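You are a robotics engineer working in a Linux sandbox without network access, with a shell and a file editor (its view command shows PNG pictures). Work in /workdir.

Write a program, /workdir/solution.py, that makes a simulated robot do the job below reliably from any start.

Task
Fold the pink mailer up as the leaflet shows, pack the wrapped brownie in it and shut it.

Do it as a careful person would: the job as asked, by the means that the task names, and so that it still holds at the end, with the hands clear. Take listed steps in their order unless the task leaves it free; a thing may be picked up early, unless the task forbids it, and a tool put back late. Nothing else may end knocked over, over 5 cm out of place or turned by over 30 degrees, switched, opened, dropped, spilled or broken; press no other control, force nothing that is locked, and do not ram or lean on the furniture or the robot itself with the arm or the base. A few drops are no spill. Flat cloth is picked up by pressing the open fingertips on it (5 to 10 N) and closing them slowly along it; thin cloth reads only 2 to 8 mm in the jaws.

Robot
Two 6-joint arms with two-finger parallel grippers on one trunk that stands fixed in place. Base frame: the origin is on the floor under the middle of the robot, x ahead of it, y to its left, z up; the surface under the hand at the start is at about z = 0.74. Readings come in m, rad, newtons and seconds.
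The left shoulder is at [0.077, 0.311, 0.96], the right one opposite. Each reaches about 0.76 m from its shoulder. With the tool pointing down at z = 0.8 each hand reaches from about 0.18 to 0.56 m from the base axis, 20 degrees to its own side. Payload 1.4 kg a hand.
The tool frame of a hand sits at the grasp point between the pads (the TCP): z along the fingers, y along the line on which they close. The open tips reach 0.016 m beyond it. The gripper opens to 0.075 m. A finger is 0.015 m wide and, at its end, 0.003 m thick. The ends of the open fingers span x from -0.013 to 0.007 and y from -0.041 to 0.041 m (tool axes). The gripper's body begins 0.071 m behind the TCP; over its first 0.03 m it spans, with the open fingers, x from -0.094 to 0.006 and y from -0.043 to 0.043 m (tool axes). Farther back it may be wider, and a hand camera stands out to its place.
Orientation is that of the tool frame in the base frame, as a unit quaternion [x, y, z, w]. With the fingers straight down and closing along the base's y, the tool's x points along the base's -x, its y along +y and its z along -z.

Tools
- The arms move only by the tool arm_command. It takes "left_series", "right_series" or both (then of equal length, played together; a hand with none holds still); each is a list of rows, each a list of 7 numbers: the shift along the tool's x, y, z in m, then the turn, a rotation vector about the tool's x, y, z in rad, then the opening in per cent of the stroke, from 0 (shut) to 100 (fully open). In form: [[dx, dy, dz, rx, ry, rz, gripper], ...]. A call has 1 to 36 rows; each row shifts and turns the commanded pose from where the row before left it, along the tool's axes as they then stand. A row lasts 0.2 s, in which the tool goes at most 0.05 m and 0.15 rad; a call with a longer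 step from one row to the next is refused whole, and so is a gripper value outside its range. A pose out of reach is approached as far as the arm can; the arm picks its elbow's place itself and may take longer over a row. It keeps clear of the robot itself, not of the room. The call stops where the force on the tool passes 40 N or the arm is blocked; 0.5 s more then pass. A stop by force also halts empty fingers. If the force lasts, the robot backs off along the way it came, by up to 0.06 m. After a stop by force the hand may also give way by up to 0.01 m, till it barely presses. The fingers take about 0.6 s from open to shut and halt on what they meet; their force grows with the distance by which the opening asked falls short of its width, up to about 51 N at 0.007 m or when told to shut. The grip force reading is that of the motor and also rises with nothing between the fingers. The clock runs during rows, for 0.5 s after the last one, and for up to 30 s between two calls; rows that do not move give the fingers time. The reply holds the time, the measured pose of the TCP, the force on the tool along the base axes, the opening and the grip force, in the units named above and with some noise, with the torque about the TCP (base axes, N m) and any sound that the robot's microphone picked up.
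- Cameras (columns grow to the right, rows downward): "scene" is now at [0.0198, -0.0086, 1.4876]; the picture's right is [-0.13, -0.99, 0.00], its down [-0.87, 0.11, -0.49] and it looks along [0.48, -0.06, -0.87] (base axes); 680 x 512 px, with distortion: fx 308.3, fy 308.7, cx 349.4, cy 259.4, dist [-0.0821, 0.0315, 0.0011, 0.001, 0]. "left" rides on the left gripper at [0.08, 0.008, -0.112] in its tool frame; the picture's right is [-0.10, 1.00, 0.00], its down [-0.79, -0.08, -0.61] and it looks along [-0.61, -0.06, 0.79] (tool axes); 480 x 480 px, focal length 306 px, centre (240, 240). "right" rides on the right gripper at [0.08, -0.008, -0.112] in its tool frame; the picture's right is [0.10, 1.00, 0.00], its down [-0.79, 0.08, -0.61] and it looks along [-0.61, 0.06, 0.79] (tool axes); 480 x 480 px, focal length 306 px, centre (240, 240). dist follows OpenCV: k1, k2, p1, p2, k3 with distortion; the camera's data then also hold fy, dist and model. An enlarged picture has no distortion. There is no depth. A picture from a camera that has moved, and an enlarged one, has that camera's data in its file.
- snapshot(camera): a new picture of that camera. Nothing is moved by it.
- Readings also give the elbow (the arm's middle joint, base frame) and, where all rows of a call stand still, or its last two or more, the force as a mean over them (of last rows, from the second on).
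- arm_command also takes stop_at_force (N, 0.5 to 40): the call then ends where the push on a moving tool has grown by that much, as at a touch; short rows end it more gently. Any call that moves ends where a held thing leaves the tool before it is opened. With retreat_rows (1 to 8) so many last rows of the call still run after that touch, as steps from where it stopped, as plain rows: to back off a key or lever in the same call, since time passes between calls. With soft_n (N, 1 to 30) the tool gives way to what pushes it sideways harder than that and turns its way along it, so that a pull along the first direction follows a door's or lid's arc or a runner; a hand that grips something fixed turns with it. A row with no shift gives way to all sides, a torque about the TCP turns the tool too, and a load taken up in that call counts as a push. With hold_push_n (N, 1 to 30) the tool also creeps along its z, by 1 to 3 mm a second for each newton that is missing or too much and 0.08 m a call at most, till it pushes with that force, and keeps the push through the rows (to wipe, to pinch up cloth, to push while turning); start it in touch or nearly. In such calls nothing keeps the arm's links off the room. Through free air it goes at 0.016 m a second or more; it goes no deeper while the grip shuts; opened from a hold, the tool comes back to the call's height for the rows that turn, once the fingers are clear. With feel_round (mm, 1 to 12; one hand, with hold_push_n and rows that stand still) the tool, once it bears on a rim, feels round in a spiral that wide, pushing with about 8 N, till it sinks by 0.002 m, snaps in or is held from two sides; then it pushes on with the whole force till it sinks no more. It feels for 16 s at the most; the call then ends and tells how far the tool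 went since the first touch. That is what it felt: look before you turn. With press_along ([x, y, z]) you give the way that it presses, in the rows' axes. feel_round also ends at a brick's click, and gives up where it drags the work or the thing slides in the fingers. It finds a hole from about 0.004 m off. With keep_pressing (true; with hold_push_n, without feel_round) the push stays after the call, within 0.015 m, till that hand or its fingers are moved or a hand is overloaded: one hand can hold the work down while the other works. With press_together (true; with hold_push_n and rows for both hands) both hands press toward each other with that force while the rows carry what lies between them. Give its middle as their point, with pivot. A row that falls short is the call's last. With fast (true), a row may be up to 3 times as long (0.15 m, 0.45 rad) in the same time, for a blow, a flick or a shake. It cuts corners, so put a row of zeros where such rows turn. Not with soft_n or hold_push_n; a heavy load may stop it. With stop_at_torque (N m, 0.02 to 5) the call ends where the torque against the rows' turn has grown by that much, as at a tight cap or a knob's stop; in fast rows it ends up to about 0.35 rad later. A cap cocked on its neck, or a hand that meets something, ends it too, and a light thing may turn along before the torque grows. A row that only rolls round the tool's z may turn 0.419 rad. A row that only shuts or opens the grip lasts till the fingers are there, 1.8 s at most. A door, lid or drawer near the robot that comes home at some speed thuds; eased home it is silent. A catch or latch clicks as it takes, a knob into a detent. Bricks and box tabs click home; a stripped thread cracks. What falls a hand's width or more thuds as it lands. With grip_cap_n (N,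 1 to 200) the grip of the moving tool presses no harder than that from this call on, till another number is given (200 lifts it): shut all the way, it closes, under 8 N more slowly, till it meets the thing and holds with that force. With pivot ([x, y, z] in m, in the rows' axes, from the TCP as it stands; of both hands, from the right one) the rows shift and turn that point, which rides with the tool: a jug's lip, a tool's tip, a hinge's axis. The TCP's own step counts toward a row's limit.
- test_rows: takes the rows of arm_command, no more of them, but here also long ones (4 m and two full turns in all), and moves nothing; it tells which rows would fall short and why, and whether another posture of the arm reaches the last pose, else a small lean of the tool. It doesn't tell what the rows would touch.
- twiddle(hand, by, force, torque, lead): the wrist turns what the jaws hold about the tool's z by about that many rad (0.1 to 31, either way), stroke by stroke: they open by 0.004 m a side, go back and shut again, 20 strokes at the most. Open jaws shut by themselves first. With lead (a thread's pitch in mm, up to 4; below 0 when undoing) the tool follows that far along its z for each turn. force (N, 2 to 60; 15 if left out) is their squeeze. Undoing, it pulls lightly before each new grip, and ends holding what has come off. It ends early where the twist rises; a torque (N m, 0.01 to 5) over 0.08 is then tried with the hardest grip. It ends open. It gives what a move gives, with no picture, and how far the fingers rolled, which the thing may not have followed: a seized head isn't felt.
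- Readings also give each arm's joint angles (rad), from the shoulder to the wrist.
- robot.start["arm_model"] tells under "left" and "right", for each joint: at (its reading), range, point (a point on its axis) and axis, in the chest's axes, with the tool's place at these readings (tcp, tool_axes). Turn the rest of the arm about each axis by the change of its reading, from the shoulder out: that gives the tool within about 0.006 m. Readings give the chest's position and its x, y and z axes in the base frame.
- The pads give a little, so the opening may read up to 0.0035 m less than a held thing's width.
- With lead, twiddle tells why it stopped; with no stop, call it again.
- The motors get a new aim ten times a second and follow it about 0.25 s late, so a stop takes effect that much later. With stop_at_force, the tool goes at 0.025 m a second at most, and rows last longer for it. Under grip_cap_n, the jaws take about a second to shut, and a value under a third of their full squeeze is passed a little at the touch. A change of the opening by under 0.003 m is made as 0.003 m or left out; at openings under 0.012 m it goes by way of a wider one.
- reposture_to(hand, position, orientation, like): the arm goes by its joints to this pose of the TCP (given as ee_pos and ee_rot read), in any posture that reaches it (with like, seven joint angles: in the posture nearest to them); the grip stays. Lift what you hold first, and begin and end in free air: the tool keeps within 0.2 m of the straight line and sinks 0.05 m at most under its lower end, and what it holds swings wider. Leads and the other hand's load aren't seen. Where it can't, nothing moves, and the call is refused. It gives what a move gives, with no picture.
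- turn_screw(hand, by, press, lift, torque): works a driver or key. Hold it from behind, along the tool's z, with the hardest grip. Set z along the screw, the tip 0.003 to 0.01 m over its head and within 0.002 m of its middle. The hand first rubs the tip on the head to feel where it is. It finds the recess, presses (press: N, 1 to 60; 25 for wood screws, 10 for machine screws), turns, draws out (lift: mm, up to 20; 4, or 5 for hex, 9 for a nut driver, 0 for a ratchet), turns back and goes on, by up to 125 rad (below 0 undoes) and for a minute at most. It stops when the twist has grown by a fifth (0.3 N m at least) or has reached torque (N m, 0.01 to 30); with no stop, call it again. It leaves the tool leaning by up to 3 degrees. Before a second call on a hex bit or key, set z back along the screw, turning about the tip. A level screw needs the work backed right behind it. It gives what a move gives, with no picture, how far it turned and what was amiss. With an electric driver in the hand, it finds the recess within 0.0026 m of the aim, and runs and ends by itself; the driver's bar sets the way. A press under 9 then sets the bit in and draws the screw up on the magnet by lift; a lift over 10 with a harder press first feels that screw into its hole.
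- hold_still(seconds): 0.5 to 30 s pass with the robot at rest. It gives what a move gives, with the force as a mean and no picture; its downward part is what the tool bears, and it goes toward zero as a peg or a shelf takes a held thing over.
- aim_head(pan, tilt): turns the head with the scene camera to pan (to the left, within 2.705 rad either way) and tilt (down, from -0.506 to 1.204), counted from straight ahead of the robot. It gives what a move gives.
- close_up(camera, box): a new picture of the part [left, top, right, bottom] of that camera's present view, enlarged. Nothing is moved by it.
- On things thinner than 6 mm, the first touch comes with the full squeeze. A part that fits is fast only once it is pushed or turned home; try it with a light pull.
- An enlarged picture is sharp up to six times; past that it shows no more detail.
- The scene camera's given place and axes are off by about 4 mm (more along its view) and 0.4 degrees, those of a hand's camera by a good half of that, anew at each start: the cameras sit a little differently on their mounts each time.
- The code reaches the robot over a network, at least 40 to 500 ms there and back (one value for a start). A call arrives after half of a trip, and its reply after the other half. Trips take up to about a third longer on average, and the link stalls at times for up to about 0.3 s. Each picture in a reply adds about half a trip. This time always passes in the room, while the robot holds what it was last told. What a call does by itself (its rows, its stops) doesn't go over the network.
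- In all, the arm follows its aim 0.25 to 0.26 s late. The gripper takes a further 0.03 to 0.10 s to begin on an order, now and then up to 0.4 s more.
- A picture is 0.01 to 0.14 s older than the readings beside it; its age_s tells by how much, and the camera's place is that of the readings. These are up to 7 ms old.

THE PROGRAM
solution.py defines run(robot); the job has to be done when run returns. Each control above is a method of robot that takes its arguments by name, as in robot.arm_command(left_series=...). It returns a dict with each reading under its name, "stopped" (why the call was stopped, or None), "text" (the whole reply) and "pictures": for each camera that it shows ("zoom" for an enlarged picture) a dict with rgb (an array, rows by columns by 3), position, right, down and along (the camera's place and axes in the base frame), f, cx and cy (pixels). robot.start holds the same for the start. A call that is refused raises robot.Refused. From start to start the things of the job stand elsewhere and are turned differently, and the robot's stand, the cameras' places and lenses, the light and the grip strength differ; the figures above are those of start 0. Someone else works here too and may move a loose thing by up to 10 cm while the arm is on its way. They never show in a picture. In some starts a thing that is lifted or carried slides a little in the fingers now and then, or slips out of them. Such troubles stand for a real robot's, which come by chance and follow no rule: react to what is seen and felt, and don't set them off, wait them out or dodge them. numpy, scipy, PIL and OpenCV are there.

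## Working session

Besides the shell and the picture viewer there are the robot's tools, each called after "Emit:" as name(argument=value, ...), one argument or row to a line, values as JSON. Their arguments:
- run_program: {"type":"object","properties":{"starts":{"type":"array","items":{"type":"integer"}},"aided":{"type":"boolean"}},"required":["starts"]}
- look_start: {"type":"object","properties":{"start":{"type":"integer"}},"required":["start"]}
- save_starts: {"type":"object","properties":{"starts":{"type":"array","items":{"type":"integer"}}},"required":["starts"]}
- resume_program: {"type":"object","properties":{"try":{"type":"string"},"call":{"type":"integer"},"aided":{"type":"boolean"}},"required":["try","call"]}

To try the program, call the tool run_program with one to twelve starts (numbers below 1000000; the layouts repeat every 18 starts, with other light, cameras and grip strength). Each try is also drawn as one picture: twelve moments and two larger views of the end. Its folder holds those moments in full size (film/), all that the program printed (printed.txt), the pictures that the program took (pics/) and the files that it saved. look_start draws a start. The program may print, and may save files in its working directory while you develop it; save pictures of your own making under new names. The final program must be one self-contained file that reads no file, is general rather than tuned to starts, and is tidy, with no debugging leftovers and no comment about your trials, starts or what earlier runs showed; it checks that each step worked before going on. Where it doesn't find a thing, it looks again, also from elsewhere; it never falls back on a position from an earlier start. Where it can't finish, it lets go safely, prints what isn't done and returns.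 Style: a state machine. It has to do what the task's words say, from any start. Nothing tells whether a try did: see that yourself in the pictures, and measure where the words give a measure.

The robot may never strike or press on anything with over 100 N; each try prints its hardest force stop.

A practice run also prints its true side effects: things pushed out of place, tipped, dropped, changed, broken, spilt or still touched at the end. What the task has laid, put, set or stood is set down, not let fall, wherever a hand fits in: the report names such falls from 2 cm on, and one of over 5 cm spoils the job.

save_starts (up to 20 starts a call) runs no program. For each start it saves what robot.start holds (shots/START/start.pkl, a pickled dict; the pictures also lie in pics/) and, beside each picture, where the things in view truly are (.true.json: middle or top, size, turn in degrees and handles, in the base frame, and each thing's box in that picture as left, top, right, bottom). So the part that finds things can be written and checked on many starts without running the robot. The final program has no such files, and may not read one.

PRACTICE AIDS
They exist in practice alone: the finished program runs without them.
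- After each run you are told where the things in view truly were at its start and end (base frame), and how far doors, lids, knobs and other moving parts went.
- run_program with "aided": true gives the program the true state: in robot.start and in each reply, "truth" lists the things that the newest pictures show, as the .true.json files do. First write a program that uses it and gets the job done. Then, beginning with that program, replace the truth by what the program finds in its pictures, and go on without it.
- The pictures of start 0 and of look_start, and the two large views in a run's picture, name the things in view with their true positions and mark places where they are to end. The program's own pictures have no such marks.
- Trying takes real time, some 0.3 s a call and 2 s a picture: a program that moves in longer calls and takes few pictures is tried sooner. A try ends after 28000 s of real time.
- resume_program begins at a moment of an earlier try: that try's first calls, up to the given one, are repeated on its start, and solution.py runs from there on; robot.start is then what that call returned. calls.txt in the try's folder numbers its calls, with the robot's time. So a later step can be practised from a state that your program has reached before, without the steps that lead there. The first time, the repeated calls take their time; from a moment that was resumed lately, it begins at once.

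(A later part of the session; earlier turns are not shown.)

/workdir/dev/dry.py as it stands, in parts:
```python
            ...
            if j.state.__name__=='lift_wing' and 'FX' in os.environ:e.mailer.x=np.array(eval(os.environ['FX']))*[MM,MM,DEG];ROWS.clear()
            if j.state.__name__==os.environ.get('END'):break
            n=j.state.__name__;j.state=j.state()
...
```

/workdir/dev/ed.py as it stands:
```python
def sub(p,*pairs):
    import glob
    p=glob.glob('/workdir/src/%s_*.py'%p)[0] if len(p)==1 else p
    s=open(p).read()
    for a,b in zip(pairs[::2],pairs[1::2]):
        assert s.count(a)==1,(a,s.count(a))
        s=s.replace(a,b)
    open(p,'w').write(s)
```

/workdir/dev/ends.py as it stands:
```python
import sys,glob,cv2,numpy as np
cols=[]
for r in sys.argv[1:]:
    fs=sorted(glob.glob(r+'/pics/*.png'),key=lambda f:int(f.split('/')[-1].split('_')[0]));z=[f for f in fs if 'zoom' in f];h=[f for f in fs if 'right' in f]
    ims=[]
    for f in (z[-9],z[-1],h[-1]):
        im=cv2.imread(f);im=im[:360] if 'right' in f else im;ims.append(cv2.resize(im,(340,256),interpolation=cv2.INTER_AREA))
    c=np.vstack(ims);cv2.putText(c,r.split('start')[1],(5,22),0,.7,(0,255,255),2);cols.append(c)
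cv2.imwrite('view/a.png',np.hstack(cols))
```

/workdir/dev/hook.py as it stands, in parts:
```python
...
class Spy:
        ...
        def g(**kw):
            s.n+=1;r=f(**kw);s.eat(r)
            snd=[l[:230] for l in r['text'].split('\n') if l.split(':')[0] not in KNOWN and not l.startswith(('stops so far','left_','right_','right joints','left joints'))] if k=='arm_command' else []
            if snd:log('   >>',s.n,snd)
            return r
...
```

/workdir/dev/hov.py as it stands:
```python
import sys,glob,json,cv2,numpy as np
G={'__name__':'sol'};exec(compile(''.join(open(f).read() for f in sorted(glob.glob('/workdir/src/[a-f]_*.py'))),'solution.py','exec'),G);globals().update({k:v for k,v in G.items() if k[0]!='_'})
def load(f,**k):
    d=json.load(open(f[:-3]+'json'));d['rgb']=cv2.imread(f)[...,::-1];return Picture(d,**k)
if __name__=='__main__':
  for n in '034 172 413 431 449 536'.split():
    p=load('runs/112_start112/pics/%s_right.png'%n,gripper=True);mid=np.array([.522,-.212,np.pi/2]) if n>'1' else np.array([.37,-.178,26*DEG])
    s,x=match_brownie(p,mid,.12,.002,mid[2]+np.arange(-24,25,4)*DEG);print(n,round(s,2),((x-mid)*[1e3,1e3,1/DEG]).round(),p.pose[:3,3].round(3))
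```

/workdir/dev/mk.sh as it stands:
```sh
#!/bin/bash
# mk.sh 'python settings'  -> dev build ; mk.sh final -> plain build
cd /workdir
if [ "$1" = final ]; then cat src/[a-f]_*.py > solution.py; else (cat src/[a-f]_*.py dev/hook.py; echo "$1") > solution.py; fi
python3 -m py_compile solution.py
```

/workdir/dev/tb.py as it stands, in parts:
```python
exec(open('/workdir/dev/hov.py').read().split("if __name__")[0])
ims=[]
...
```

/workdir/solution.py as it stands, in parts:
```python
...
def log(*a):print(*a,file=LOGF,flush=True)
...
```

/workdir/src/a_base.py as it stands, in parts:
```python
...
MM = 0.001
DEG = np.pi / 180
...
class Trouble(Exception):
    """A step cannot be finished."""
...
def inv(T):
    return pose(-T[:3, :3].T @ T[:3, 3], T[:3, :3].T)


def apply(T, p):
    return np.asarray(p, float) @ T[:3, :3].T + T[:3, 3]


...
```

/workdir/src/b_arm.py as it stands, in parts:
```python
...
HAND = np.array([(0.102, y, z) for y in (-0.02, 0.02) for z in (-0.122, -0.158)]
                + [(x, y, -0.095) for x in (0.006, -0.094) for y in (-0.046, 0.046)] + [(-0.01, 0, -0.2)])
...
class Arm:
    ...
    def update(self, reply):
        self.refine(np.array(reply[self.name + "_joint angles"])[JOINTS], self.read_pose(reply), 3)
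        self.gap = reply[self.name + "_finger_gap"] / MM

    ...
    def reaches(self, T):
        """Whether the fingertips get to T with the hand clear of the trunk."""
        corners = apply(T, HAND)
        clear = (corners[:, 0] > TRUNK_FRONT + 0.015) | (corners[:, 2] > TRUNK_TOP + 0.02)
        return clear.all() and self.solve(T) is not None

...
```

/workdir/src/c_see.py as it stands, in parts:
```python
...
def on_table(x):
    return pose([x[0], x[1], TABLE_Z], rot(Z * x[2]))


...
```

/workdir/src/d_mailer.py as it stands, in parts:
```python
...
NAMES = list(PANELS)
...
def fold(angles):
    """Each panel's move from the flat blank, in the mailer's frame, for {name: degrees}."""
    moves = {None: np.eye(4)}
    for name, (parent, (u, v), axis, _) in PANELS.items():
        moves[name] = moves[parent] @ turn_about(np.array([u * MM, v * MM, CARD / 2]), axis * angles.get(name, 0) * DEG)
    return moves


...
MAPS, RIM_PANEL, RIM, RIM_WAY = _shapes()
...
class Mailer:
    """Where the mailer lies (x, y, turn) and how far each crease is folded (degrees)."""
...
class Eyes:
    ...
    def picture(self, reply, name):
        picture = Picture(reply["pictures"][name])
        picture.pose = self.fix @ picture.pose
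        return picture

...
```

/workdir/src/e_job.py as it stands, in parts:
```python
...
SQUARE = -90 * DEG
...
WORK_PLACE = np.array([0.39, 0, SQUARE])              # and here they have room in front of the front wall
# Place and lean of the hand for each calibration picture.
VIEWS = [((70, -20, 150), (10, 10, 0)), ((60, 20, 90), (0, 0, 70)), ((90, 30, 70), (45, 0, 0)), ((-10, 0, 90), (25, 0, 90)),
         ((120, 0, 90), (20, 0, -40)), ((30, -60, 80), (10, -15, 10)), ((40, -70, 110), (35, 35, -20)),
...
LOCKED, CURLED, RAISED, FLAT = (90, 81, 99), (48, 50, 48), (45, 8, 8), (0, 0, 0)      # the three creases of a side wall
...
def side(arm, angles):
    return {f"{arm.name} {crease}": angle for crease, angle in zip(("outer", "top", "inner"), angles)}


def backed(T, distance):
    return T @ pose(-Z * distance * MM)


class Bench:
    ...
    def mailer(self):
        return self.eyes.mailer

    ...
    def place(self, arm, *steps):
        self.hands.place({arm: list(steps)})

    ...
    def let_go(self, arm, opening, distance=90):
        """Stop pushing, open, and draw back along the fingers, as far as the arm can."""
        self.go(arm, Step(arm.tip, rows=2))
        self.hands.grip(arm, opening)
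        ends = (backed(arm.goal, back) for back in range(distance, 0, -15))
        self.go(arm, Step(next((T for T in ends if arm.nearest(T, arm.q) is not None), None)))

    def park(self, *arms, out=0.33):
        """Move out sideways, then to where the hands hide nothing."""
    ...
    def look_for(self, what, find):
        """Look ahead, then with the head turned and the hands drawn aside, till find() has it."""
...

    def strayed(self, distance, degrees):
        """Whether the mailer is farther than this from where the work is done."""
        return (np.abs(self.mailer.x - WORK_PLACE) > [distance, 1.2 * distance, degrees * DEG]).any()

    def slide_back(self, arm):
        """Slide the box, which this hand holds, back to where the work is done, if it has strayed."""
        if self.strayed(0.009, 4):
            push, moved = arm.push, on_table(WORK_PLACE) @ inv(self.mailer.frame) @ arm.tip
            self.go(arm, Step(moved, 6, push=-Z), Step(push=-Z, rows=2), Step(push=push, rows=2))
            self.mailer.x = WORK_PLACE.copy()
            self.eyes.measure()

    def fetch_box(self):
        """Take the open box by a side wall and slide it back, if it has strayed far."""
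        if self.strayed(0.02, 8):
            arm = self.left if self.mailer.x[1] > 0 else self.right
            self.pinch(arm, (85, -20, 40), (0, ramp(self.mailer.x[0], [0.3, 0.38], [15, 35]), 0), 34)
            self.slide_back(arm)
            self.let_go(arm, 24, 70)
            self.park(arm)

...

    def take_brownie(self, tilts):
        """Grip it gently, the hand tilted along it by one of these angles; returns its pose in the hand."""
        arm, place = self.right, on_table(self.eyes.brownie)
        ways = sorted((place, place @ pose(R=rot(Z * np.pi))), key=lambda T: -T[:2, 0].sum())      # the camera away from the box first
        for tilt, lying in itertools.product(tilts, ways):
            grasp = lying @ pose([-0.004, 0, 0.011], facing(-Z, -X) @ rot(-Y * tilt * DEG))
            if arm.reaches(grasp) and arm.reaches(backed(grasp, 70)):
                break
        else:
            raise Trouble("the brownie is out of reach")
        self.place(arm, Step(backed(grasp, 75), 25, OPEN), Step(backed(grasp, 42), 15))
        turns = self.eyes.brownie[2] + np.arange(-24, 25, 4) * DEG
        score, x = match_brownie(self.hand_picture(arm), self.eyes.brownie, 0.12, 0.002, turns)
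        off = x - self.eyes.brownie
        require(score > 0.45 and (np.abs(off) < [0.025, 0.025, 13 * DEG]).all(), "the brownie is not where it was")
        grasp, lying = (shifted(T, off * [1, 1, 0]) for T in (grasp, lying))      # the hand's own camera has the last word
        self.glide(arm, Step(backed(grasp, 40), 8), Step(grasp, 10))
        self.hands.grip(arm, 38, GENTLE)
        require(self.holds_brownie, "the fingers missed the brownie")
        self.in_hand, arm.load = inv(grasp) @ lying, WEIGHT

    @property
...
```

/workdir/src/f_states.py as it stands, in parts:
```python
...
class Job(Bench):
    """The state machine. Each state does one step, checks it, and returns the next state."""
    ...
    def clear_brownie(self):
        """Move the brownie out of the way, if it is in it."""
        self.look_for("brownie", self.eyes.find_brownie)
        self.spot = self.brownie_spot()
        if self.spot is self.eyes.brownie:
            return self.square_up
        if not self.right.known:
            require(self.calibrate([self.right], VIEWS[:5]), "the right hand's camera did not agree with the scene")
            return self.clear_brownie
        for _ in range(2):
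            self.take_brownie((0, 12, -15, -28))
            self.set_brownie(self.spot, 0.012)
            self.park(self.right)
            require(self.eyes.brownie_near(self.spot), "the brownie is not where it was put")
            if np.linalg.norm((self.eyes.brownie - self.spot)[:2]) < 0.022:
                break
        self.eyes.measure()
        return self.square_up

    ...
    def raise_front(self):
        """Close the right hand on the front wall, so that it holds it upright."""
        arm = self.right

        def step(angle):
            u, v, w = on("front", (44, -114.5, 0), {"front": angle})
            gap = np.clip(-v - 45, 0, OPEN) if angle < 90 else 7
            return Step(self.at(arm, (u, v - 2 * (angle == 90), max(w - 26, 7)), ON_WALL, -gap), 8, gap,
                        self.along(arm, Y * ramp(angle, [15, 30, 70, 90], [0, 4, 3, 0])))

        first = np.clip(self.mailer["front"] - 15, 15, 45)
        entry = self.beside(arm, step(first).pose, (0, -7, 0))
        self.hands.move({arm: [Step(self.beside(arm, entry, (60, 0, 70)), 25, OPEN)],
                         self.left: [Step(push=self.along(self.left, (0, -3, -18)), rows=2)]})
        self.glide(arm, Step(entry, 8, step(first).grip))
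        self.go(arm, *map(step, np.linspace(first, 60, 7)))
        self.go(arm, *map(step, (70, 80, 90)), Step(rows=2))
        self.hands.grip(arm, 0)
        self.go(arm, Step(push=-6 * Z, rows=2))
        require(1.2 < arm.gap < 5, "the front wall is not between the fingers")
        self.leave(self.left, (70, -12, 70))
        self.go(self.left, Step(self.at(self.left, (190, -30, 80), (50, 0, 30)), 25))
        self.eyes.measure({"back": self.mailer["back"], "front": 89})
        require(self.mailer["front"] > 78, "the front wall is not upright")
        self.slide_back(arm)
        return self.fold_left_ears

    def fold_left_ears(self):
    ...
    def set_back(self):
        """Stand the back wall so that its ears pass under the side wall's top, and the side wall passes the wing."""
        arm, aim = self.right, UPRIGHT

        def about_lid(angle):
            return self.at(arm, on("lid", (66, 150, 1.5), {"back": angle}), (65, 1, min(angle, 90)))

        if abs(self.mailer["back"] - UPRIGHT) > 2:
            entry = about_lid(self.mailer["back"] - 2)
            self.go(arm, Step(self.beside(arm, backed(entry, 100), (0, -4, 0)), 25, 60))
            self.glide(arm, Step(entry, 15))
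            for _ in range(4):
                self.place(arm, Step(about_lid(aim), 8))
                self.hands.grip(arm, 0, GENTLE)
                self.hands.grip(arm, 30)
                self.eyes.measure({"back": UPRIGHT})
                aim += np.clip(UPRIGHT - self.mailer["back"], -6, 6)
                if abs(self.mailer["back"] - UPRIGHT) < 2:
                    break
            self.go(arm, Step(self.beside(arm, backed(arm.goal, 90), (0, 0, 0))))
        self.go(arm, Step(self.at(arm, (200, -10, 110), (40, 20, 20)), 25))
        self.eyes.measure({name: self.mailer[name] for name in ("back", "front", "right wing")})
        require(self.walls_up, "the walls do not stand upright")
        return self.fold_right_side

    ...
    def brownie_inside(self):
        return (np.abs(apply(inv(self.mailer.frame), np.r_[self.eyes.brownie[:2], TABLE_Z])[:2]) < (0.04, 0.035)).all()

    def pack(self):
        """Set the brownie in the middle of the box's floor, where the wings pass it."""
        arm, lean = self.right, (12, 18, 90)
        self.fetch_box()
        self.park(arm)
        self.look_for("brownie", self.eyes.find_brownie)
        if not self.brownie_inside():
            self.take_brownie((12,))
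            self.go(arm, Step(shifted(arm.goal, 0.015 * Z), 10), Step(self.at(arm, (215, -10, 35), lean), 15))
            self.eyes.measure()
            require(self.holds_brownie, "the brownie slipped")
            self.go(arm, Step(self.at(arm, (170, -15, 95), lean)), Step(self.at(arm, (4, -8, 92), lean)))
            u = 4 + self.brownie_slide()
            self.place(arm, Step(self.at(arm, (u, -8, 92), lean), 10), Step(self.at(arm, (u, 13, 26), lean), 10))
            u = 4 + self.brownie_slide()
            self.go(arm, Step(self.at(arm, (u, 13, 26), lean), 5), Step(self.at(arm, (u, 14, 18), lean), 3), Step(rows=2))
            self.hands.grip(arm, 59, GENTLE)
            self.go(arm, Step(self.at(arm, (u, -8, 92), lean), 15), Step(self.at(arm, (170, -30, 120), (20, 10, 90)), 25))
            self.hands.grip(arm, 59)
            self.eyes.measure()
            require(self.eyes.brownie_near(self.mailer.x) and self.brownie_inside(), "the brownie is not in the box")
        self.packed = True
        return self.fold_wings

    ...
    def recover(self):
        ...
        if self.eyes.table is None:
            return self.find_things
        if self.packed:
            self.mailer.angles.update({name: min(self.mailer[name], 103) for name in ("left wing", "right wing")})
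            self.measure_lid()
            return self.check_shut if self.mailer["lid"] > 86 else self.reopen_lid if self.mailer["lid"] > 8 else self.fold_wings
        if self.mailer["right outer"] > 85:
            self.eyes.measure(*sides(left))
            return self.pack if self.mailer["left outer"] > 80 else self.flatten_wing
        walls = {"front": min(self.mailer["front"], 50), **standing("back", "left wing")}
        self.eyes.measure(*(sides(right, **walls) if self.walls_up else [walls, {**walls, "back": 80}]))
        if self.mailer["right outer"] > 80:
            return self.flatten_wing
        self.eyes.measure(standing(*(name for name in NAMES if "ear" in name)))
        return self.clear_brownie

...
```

View /workdir/view/a.png

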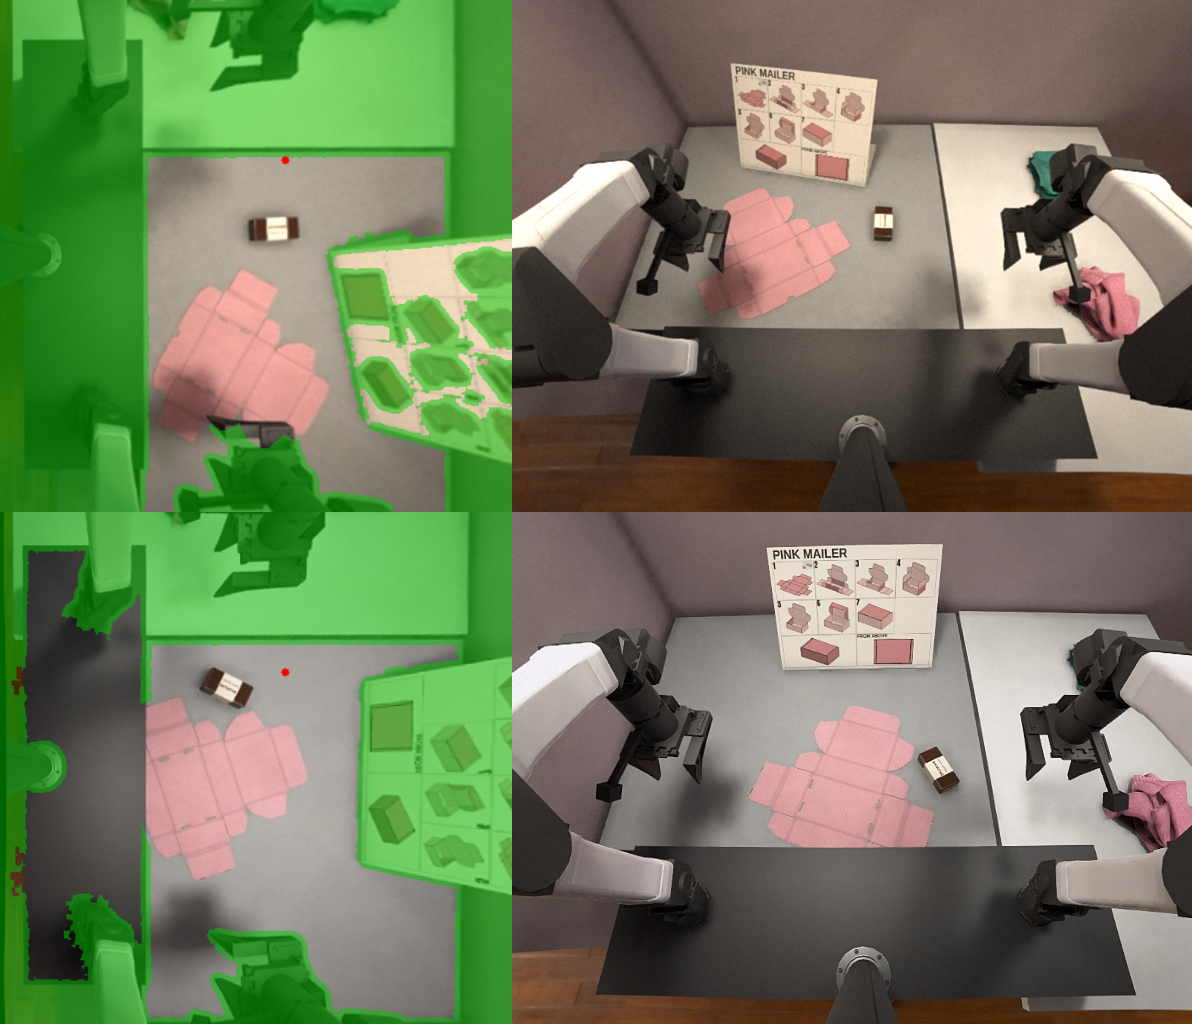

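```bash
cd /workdir && python3 - <<'EOF'
exec(open('dev/ed.py').read())
sub('e','''# Place and lean of the hand for each calibration picture.
''','''ASIDE = np.array([0.378, 0.055, SQUARE])              # and here the lid is out of the way of a brownie that lies near
# Place and lean of the hand for each calibration picture.
''','''    def strayed(self, distance, degrees):
        """Whether the mailer is farther than this from where the work is done."""
        return (np.abs(self.mailer.x - WORK_PLACE) > [distance, 1.2 * distance, degrees * DEG]).any()

    def slide_back(self, arm):
        """Slide the box, which this hand holds, back to where the work is done, if it has strayed."""
        if self.strayed(0.009, 4):
            push, moved = arm.push, on_table(WORK_PLACE) @ inv(self.mailer.frame) @ arm.tip
''','''    def strayed(self, place, distance, degrees):
        """Whether the mailer is farther than this from that place."""
        return (np.abs(self.mailer.x - place) > [distance, 1.2 * distance, degrees * DEG]).any()

    def slide_back(self, arm, place=WORK_PLACE):
        """Slide the box, which this hand holds, to where the work is done, if it has strayed."""
        if self.strayed(place, 0.009, 4):
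            push, moved = arm.push, on_table(place) @ inv(self.mailer.frame) @ arm.tip
''','''            self.mailer.x = WORK_PLACE.copy()
''','''            self.mailer.x = place.copy()
''','''    def fetch_box(self):
        """Take the open box by a side wall and slide it back, if it has strayed far."""
        if self.strayed(0.02, 8):
            arm = self.left if self.mailer.x[1] > 0 else self.right
''','''    def fetch_box(self, place=WORK_PLACE):
        """Take the open box by a side wall and slide it to this place, if it is far from it."""
        if self.strayed(place, 0.02, 8):
            arm = self.left if self.mailer.x[1] + place[1] > 0 else self.right
''','''            self.slide_back(arm)
            self.let_go(arm, 24, 70)
''','''            self.slide_back(arm, place)
            self.let_go(arm, 24, 70)
''','''    def take_brownie(self, tilts):
        """Grip it gently, the hand tilted along it by one of these angles; returns its pose in the hand."""
        arm, place''','''    def brownie_grasp(self, tilts):
        """Poses of the right hand, tilted along the brownie by one of these angles, and of the brownie in it."""
        arm, place''','''            if arm.reaches(grasp) and arm.reaches(backed(grasp, 70)):
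                break
        else:
            raise Trouble("the brownie is out of reach")
''','''            if arm.reaches(grasp) and arm.reaches(backed(grasp, 70)):
                return grasp, lying
        raise Trouble("the brownie is out of reach")

    def lid_in_way(self, grasp):
        """Whether the hand would come down on the standing lid or its wing, where the box is or where it belongs."""
        hand = cv2.convexHull(np.float32([apply(backed(grasp, back), HAND)[:, :2] for back in (0, 40)]).reshape(-1, 2))
        rim = [apply(on_table(x) @ fold(self.mailer.angles)[name], RIM[RIM_PANEL == NAMES.index(name)])
               for x in (self.mailer.x, WORK_PLACE) for name in ("lid", "right wing")]
        return max(cv2.pointPolygonTest(hand, point[:2].tolist(), True) for point in np.concatenate(rim)) > -0.004

    def take_brownie(self, grasp, lying):
        """Grip it gently, and note its pose in the hand."""
        arm = self.right
''')
sub('f','''            self.take_brownie((0, 12, -15, -28))
''','''            self.take_brownie(*self.brownie_grasp((0, 12, -15, -28)))
''','''        self.fetch_box()
        self.park(arm)
        self.look_for("brownie", self.eyes.find_brownie)
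        if not self.brownie_inside():
            self.take_brownie((12,))
''','''        self.park(arm)
        self.look_for("brownie", self.eyes.find_brownie)
        if not self.brownie_inside():
            grasp, lying = self.brownie_grasp([12])
            self.fetch_box(ASIDE if self.lid_in_way(grasp) else WORK_PLACE)
            self.take_brownie(grasp, lying)
''','''            return self.pack if self.mailer["left outer"] > 80 else self.flatten_wing
''','''            if self.mailer["left outer"] <= 80:
                return self.flatten_wing
            self.mailer.angles.update(side(left, LOCKED))
            return self.pack
''')
EOF
grep -n "strayed" src/*.py
cat > dev/liw.py <<'EOF'
import pickle
exec(open('/workdir/dev/hov.py').read().split("if __name__")[0])
class R:pass
r=R();r.start=pickle.load(open('/workdir/shots/10/start.pkl','rb'));j=Job(r)
j.eyes.mailer=Mailer(WORK_PLACE,{'back':90,'front':89})
for b in[(501,-173,105),(505,-177,90),(500,-210,90),(495,-205,95),(495,-205,85),(520,-225,90),(520,-225,110),(520,-225,70),(539,-218,-10),(500,-225,20),(380,-200,90),(400,-200,60),(420,-200,120),(550,-210,90),(520,-210,90)]:
    j.eyes.brownie=np.array(b)*[MM,MM,DEG];g,l=j.brownie_grasp([12]);o=[]
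    for x in(WORK_PLACE,ASIDE):
        hand=cv2.convexHull(np.float32([apply(backed(g,k),HAND)[:,:2] for k in(0,40)]).reshape(-1,2))
        rim=np.concatenate([apply(on_table(x)@fold(j.mailer.angles)[n],RIM[RIM_PANEL==NAMES.index(n)]) for n in('lid','right wing')])
        o.append(round(-1000*max(cv2.pointPolygonTest(hand,p[:2].tolist(),True) for p in rim)))
    print(b,j.lid_in_way(g),o,g[:3,0].round(2),g[:3,2].round(2))
EOF
OMP_NUM_THREADS=1 python3 dev/liw.py
```

```text
src/e_job.py:246:    def strayed(self, place, distance, degrees):
src/e_job.py:251:        """Slide the box, which this hand holds, to where the work is done, if it has strayed."""
src/e_job.py:252:        if self.strayed(place, 0.009, 4):
src/e_job.py:260:        if self.strayed(place, 0.02, 8):
(501, -173, 105) True [-7, 47] [ 0.25 -0.94 -0.21] [-0.05  0.2  -0.98]
(505, -177, 90) False [11, 44] [-0.   -0.98 -0.21] [ 0.    0.21 -0.98]
(500, -210, 90) False [17, 73] [-0.   -0.98 -0.21] [ 0.    0.21 -0.98]
(495, -205, 95) False [15, 70] [ 0.09 -0.97 -0.21] [-0.02  0.21 -0.98]
(495, -205, 85) False [10, 65] [-0.09 -0.97 -0.21] [ 0.02  0.21 -0.98]
(520, -225, 90) False [40, 94] [-0.   -0.98 -0.21] [ 0.    0.21 -0.98]
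(520, -225, 110) False [49, 105] [ 0.33 -0.92 -0.21] [-0.07  0.2  -0.98]
(520, -225, 70) False [56, 98] [-0.33 -0.92 -0.21] [ 0.07  0.2  -0.98]
(539, -218, -10) False [44, 100] [-0.96  0.17 -0.21] [ 0.2  -0.04 -0.98]
(500, -225, 20) False [65, 121] [-0.92 -0.33 -0.21] [ 0.2   0.07 -0.98]
(380, -200, 90) False [20, 61] [-0.   -0.98 -0.21] [ 0.    0.21 -0.98]
(400, -200, 60) False [18, 60] [-0.49 -0.85 -0.21] [ 0.1   0.18 -0.98]
(420, -200, 120) False [13, 48] [ 0.49 -0.85 -0.21] [-0.1   0.18 -0.98]
(550, -210, 90) False [58, 98] [-0.   -0.98 -0.21] [ 0.    0.21 -0.98]
(520, -210, 90) False [30, 80] [-0.   -0.98 -0.21] [ 0.    0.21 -0.98]
```

```bash
cd /workdir && sed -i 's/for point in np.concatenate(rim)) > -0.004/for point in np.concatenate(rim)) > -0.008/' src/e_job.py && ls runs | grep _start | cut -d_ -f1 | sort | uniq -c | sort -rn | head -5; for n in $(ls runs | grep _start | cut -d_ -f1 | sort | uniq -c | sort -rn | head -2 | awk '{print $2}'); do for r in runs/${n}_*; do echo $r $(stat -c '%w' $r/film.png | cut -c12-19) $(tail -1 $r/calls.txt | cut -c1-14); done; done; OMP_NUM_THREADS=1 python3 dev/dry.py 10 7 -f; AT=pack OFF='(0,40,0)' OMP_NUM_THREADS=1 python3 dev/dry.py 3 -f; python3 dev/ends.py runs/116_start119 runs/116_start120 runs/116_start123 runs/116_start125 runs/116_start130 runs/117_start118
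```

```text
      6 116
      6 100
      5 115
      5 112
      5 099
runs/116_start118 16:22:35 697 1756.8 s a
runs/116_start119 15:54:25 434 1038.5 s a
runs/116_start120 15:56:36 438 1087.5 s a
runs/116_start123 16:46:59 964 2735.1 s a
runs/116_start125 15:54:42 387 1055.1 s a
runs/116_start130 15:52:18 384 937.1 s ar
runs/100_start21 11:34:00 390 950.0 s ar
runs/100_start22 11:32:41 393 939.5 s ar
runs/100_start23 11:35:18 388 1019.6 s a
runs/100_start26 11:35:54 382 1048.5 s a
runs/100_start36 11:34:41 383 997.4 s ar
runs/100_start38 11:35:18 422 1014.7 s a
start 10 [0.364, 0.242, 0.741] -61.0 [0.493, -0.058, 0.754] 177.0
   clear_brownie [1, 3] [364. 242. -61.] [493. -58. 177.]
   clear_brownie [8, 90] [364. 242. -61.] [ 520. -230.  -90.]
   square_up [17, 204] [330.   0. -90.] [ 520. -230.  -90.]
  TROUBLE the lid cannot be made out [('check_shut', 1815), ('measure_lid', 1049), ('require', 27)]
start 7 [0.411, 0.009, 0.741] -97.0 [0.539, -0.218, 0.754] -10.0
   clear_brownie [1, 8] [411.   9. -97.] [ 539. -218.  -10.]
   square_up [6, 66] [330.   0. -90.] [ 539. -218.  -10.]
  TROUBLE the lid cannot be made out [('check_shut', 1815), ('measure_lid', 1049), ('require', 27)]
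start 3 [0.302, 0.141, 0.741] -56.0 [0.418, -0.154, 0.754] -139.0
   clear_brownie [1, 5] [302. 141. -56.] [ 418. -154. -139.]
   clear_brownie [8, 80] [302. 141. -56.] [ 500. -210.  -90.]
   square_up [17, 180] [291.   0. -90.] [ 500. -210.  -90.]
  TROUBLE the lid cannot be made out [('check_shut', 1815), ('measure_lid', 1049), ('require', 27)]
```

View /workdir/view/a.png

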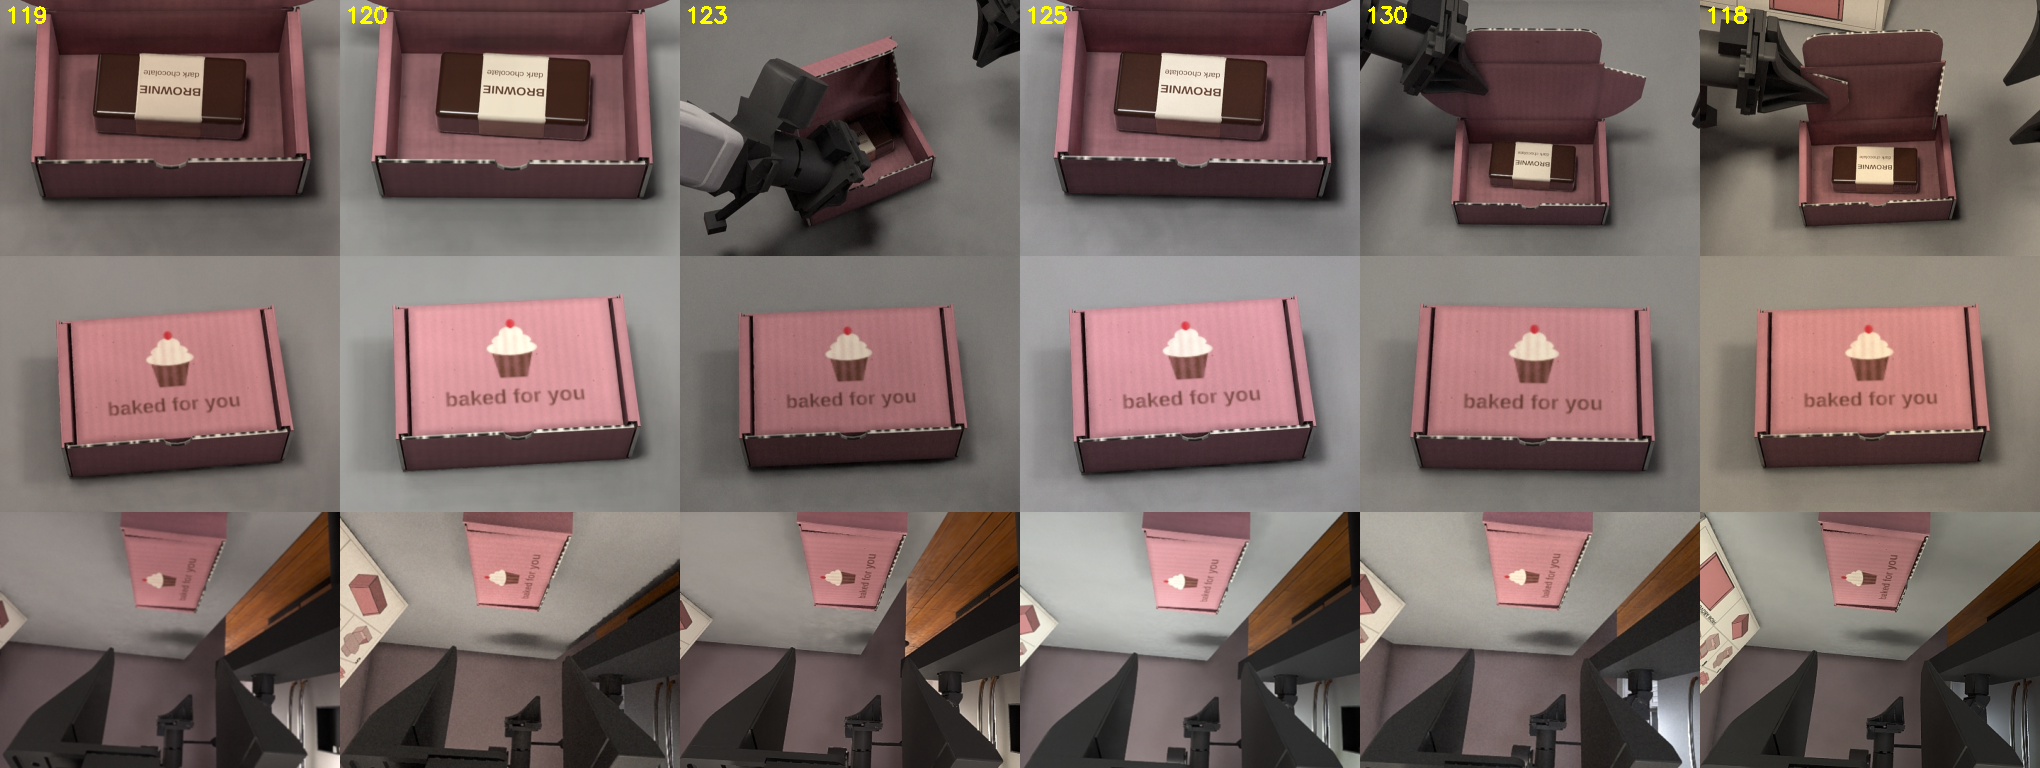

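```bash
cd /workdir && python3 - <<'EOF'
s=open('dev/dry.py').read()
s=s.replace("            if j.state.__name__==os.environ.get('END'):break","            if j.state.__name__=='pack' and 'BR' in os.environ:e.brownie=np.array(eval(os.environ['BR']))*[MM,MM,DEG]\n            if j.state.__name__==os.environ.get('END'):break")
open('dev/dry.py','w').write(s)
EOF
BR='(501,-173,105)' OMP_NUM_THREADS=1 python3 dev/dry.py 10 -f -v | tail -7; dev/mk.sh final && cp solution.py old/final_v4.py && rm -rf old/src_v4 && cp -r src old/src_v4 && wc solution.py && grep -c "log(" solution.py
```

```text
   flatten_wing [128, 1339] [390.   0. -90.] [ 520. -230.  -90.]
   fold_left_side [145, 1499] [390.   0. -90.] [ 520. -230.  -90.]
   pack [159, 1651] [378.  55. -90.] [378.  55. -90.]
   fold_wings [179, 1832] [390.   0. -90.] [378.  55. -90.]
   fold_tuck [186, 1879] [390.   0. -90.] [378.  55. -90.]
   shut_lid [200, 2018] [390.   0. -90.] [378.  55. -90.]
  TROUBLE the lid cannot be made out [('check_shut', 1815), ('measure_lid', 1049), ('require', 27)]
  1902  12333 100751 solution.py
2
```

```bash
cd /workdir && grep -n "log(" solution.py
```

```text
399:WHITE = np.log(np.float32(255 + 12))
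415:        log = np.log(cv2.GaussianBlur(self.rgb.astype(np.float32), (0, 0), 0.8) + 12)
```

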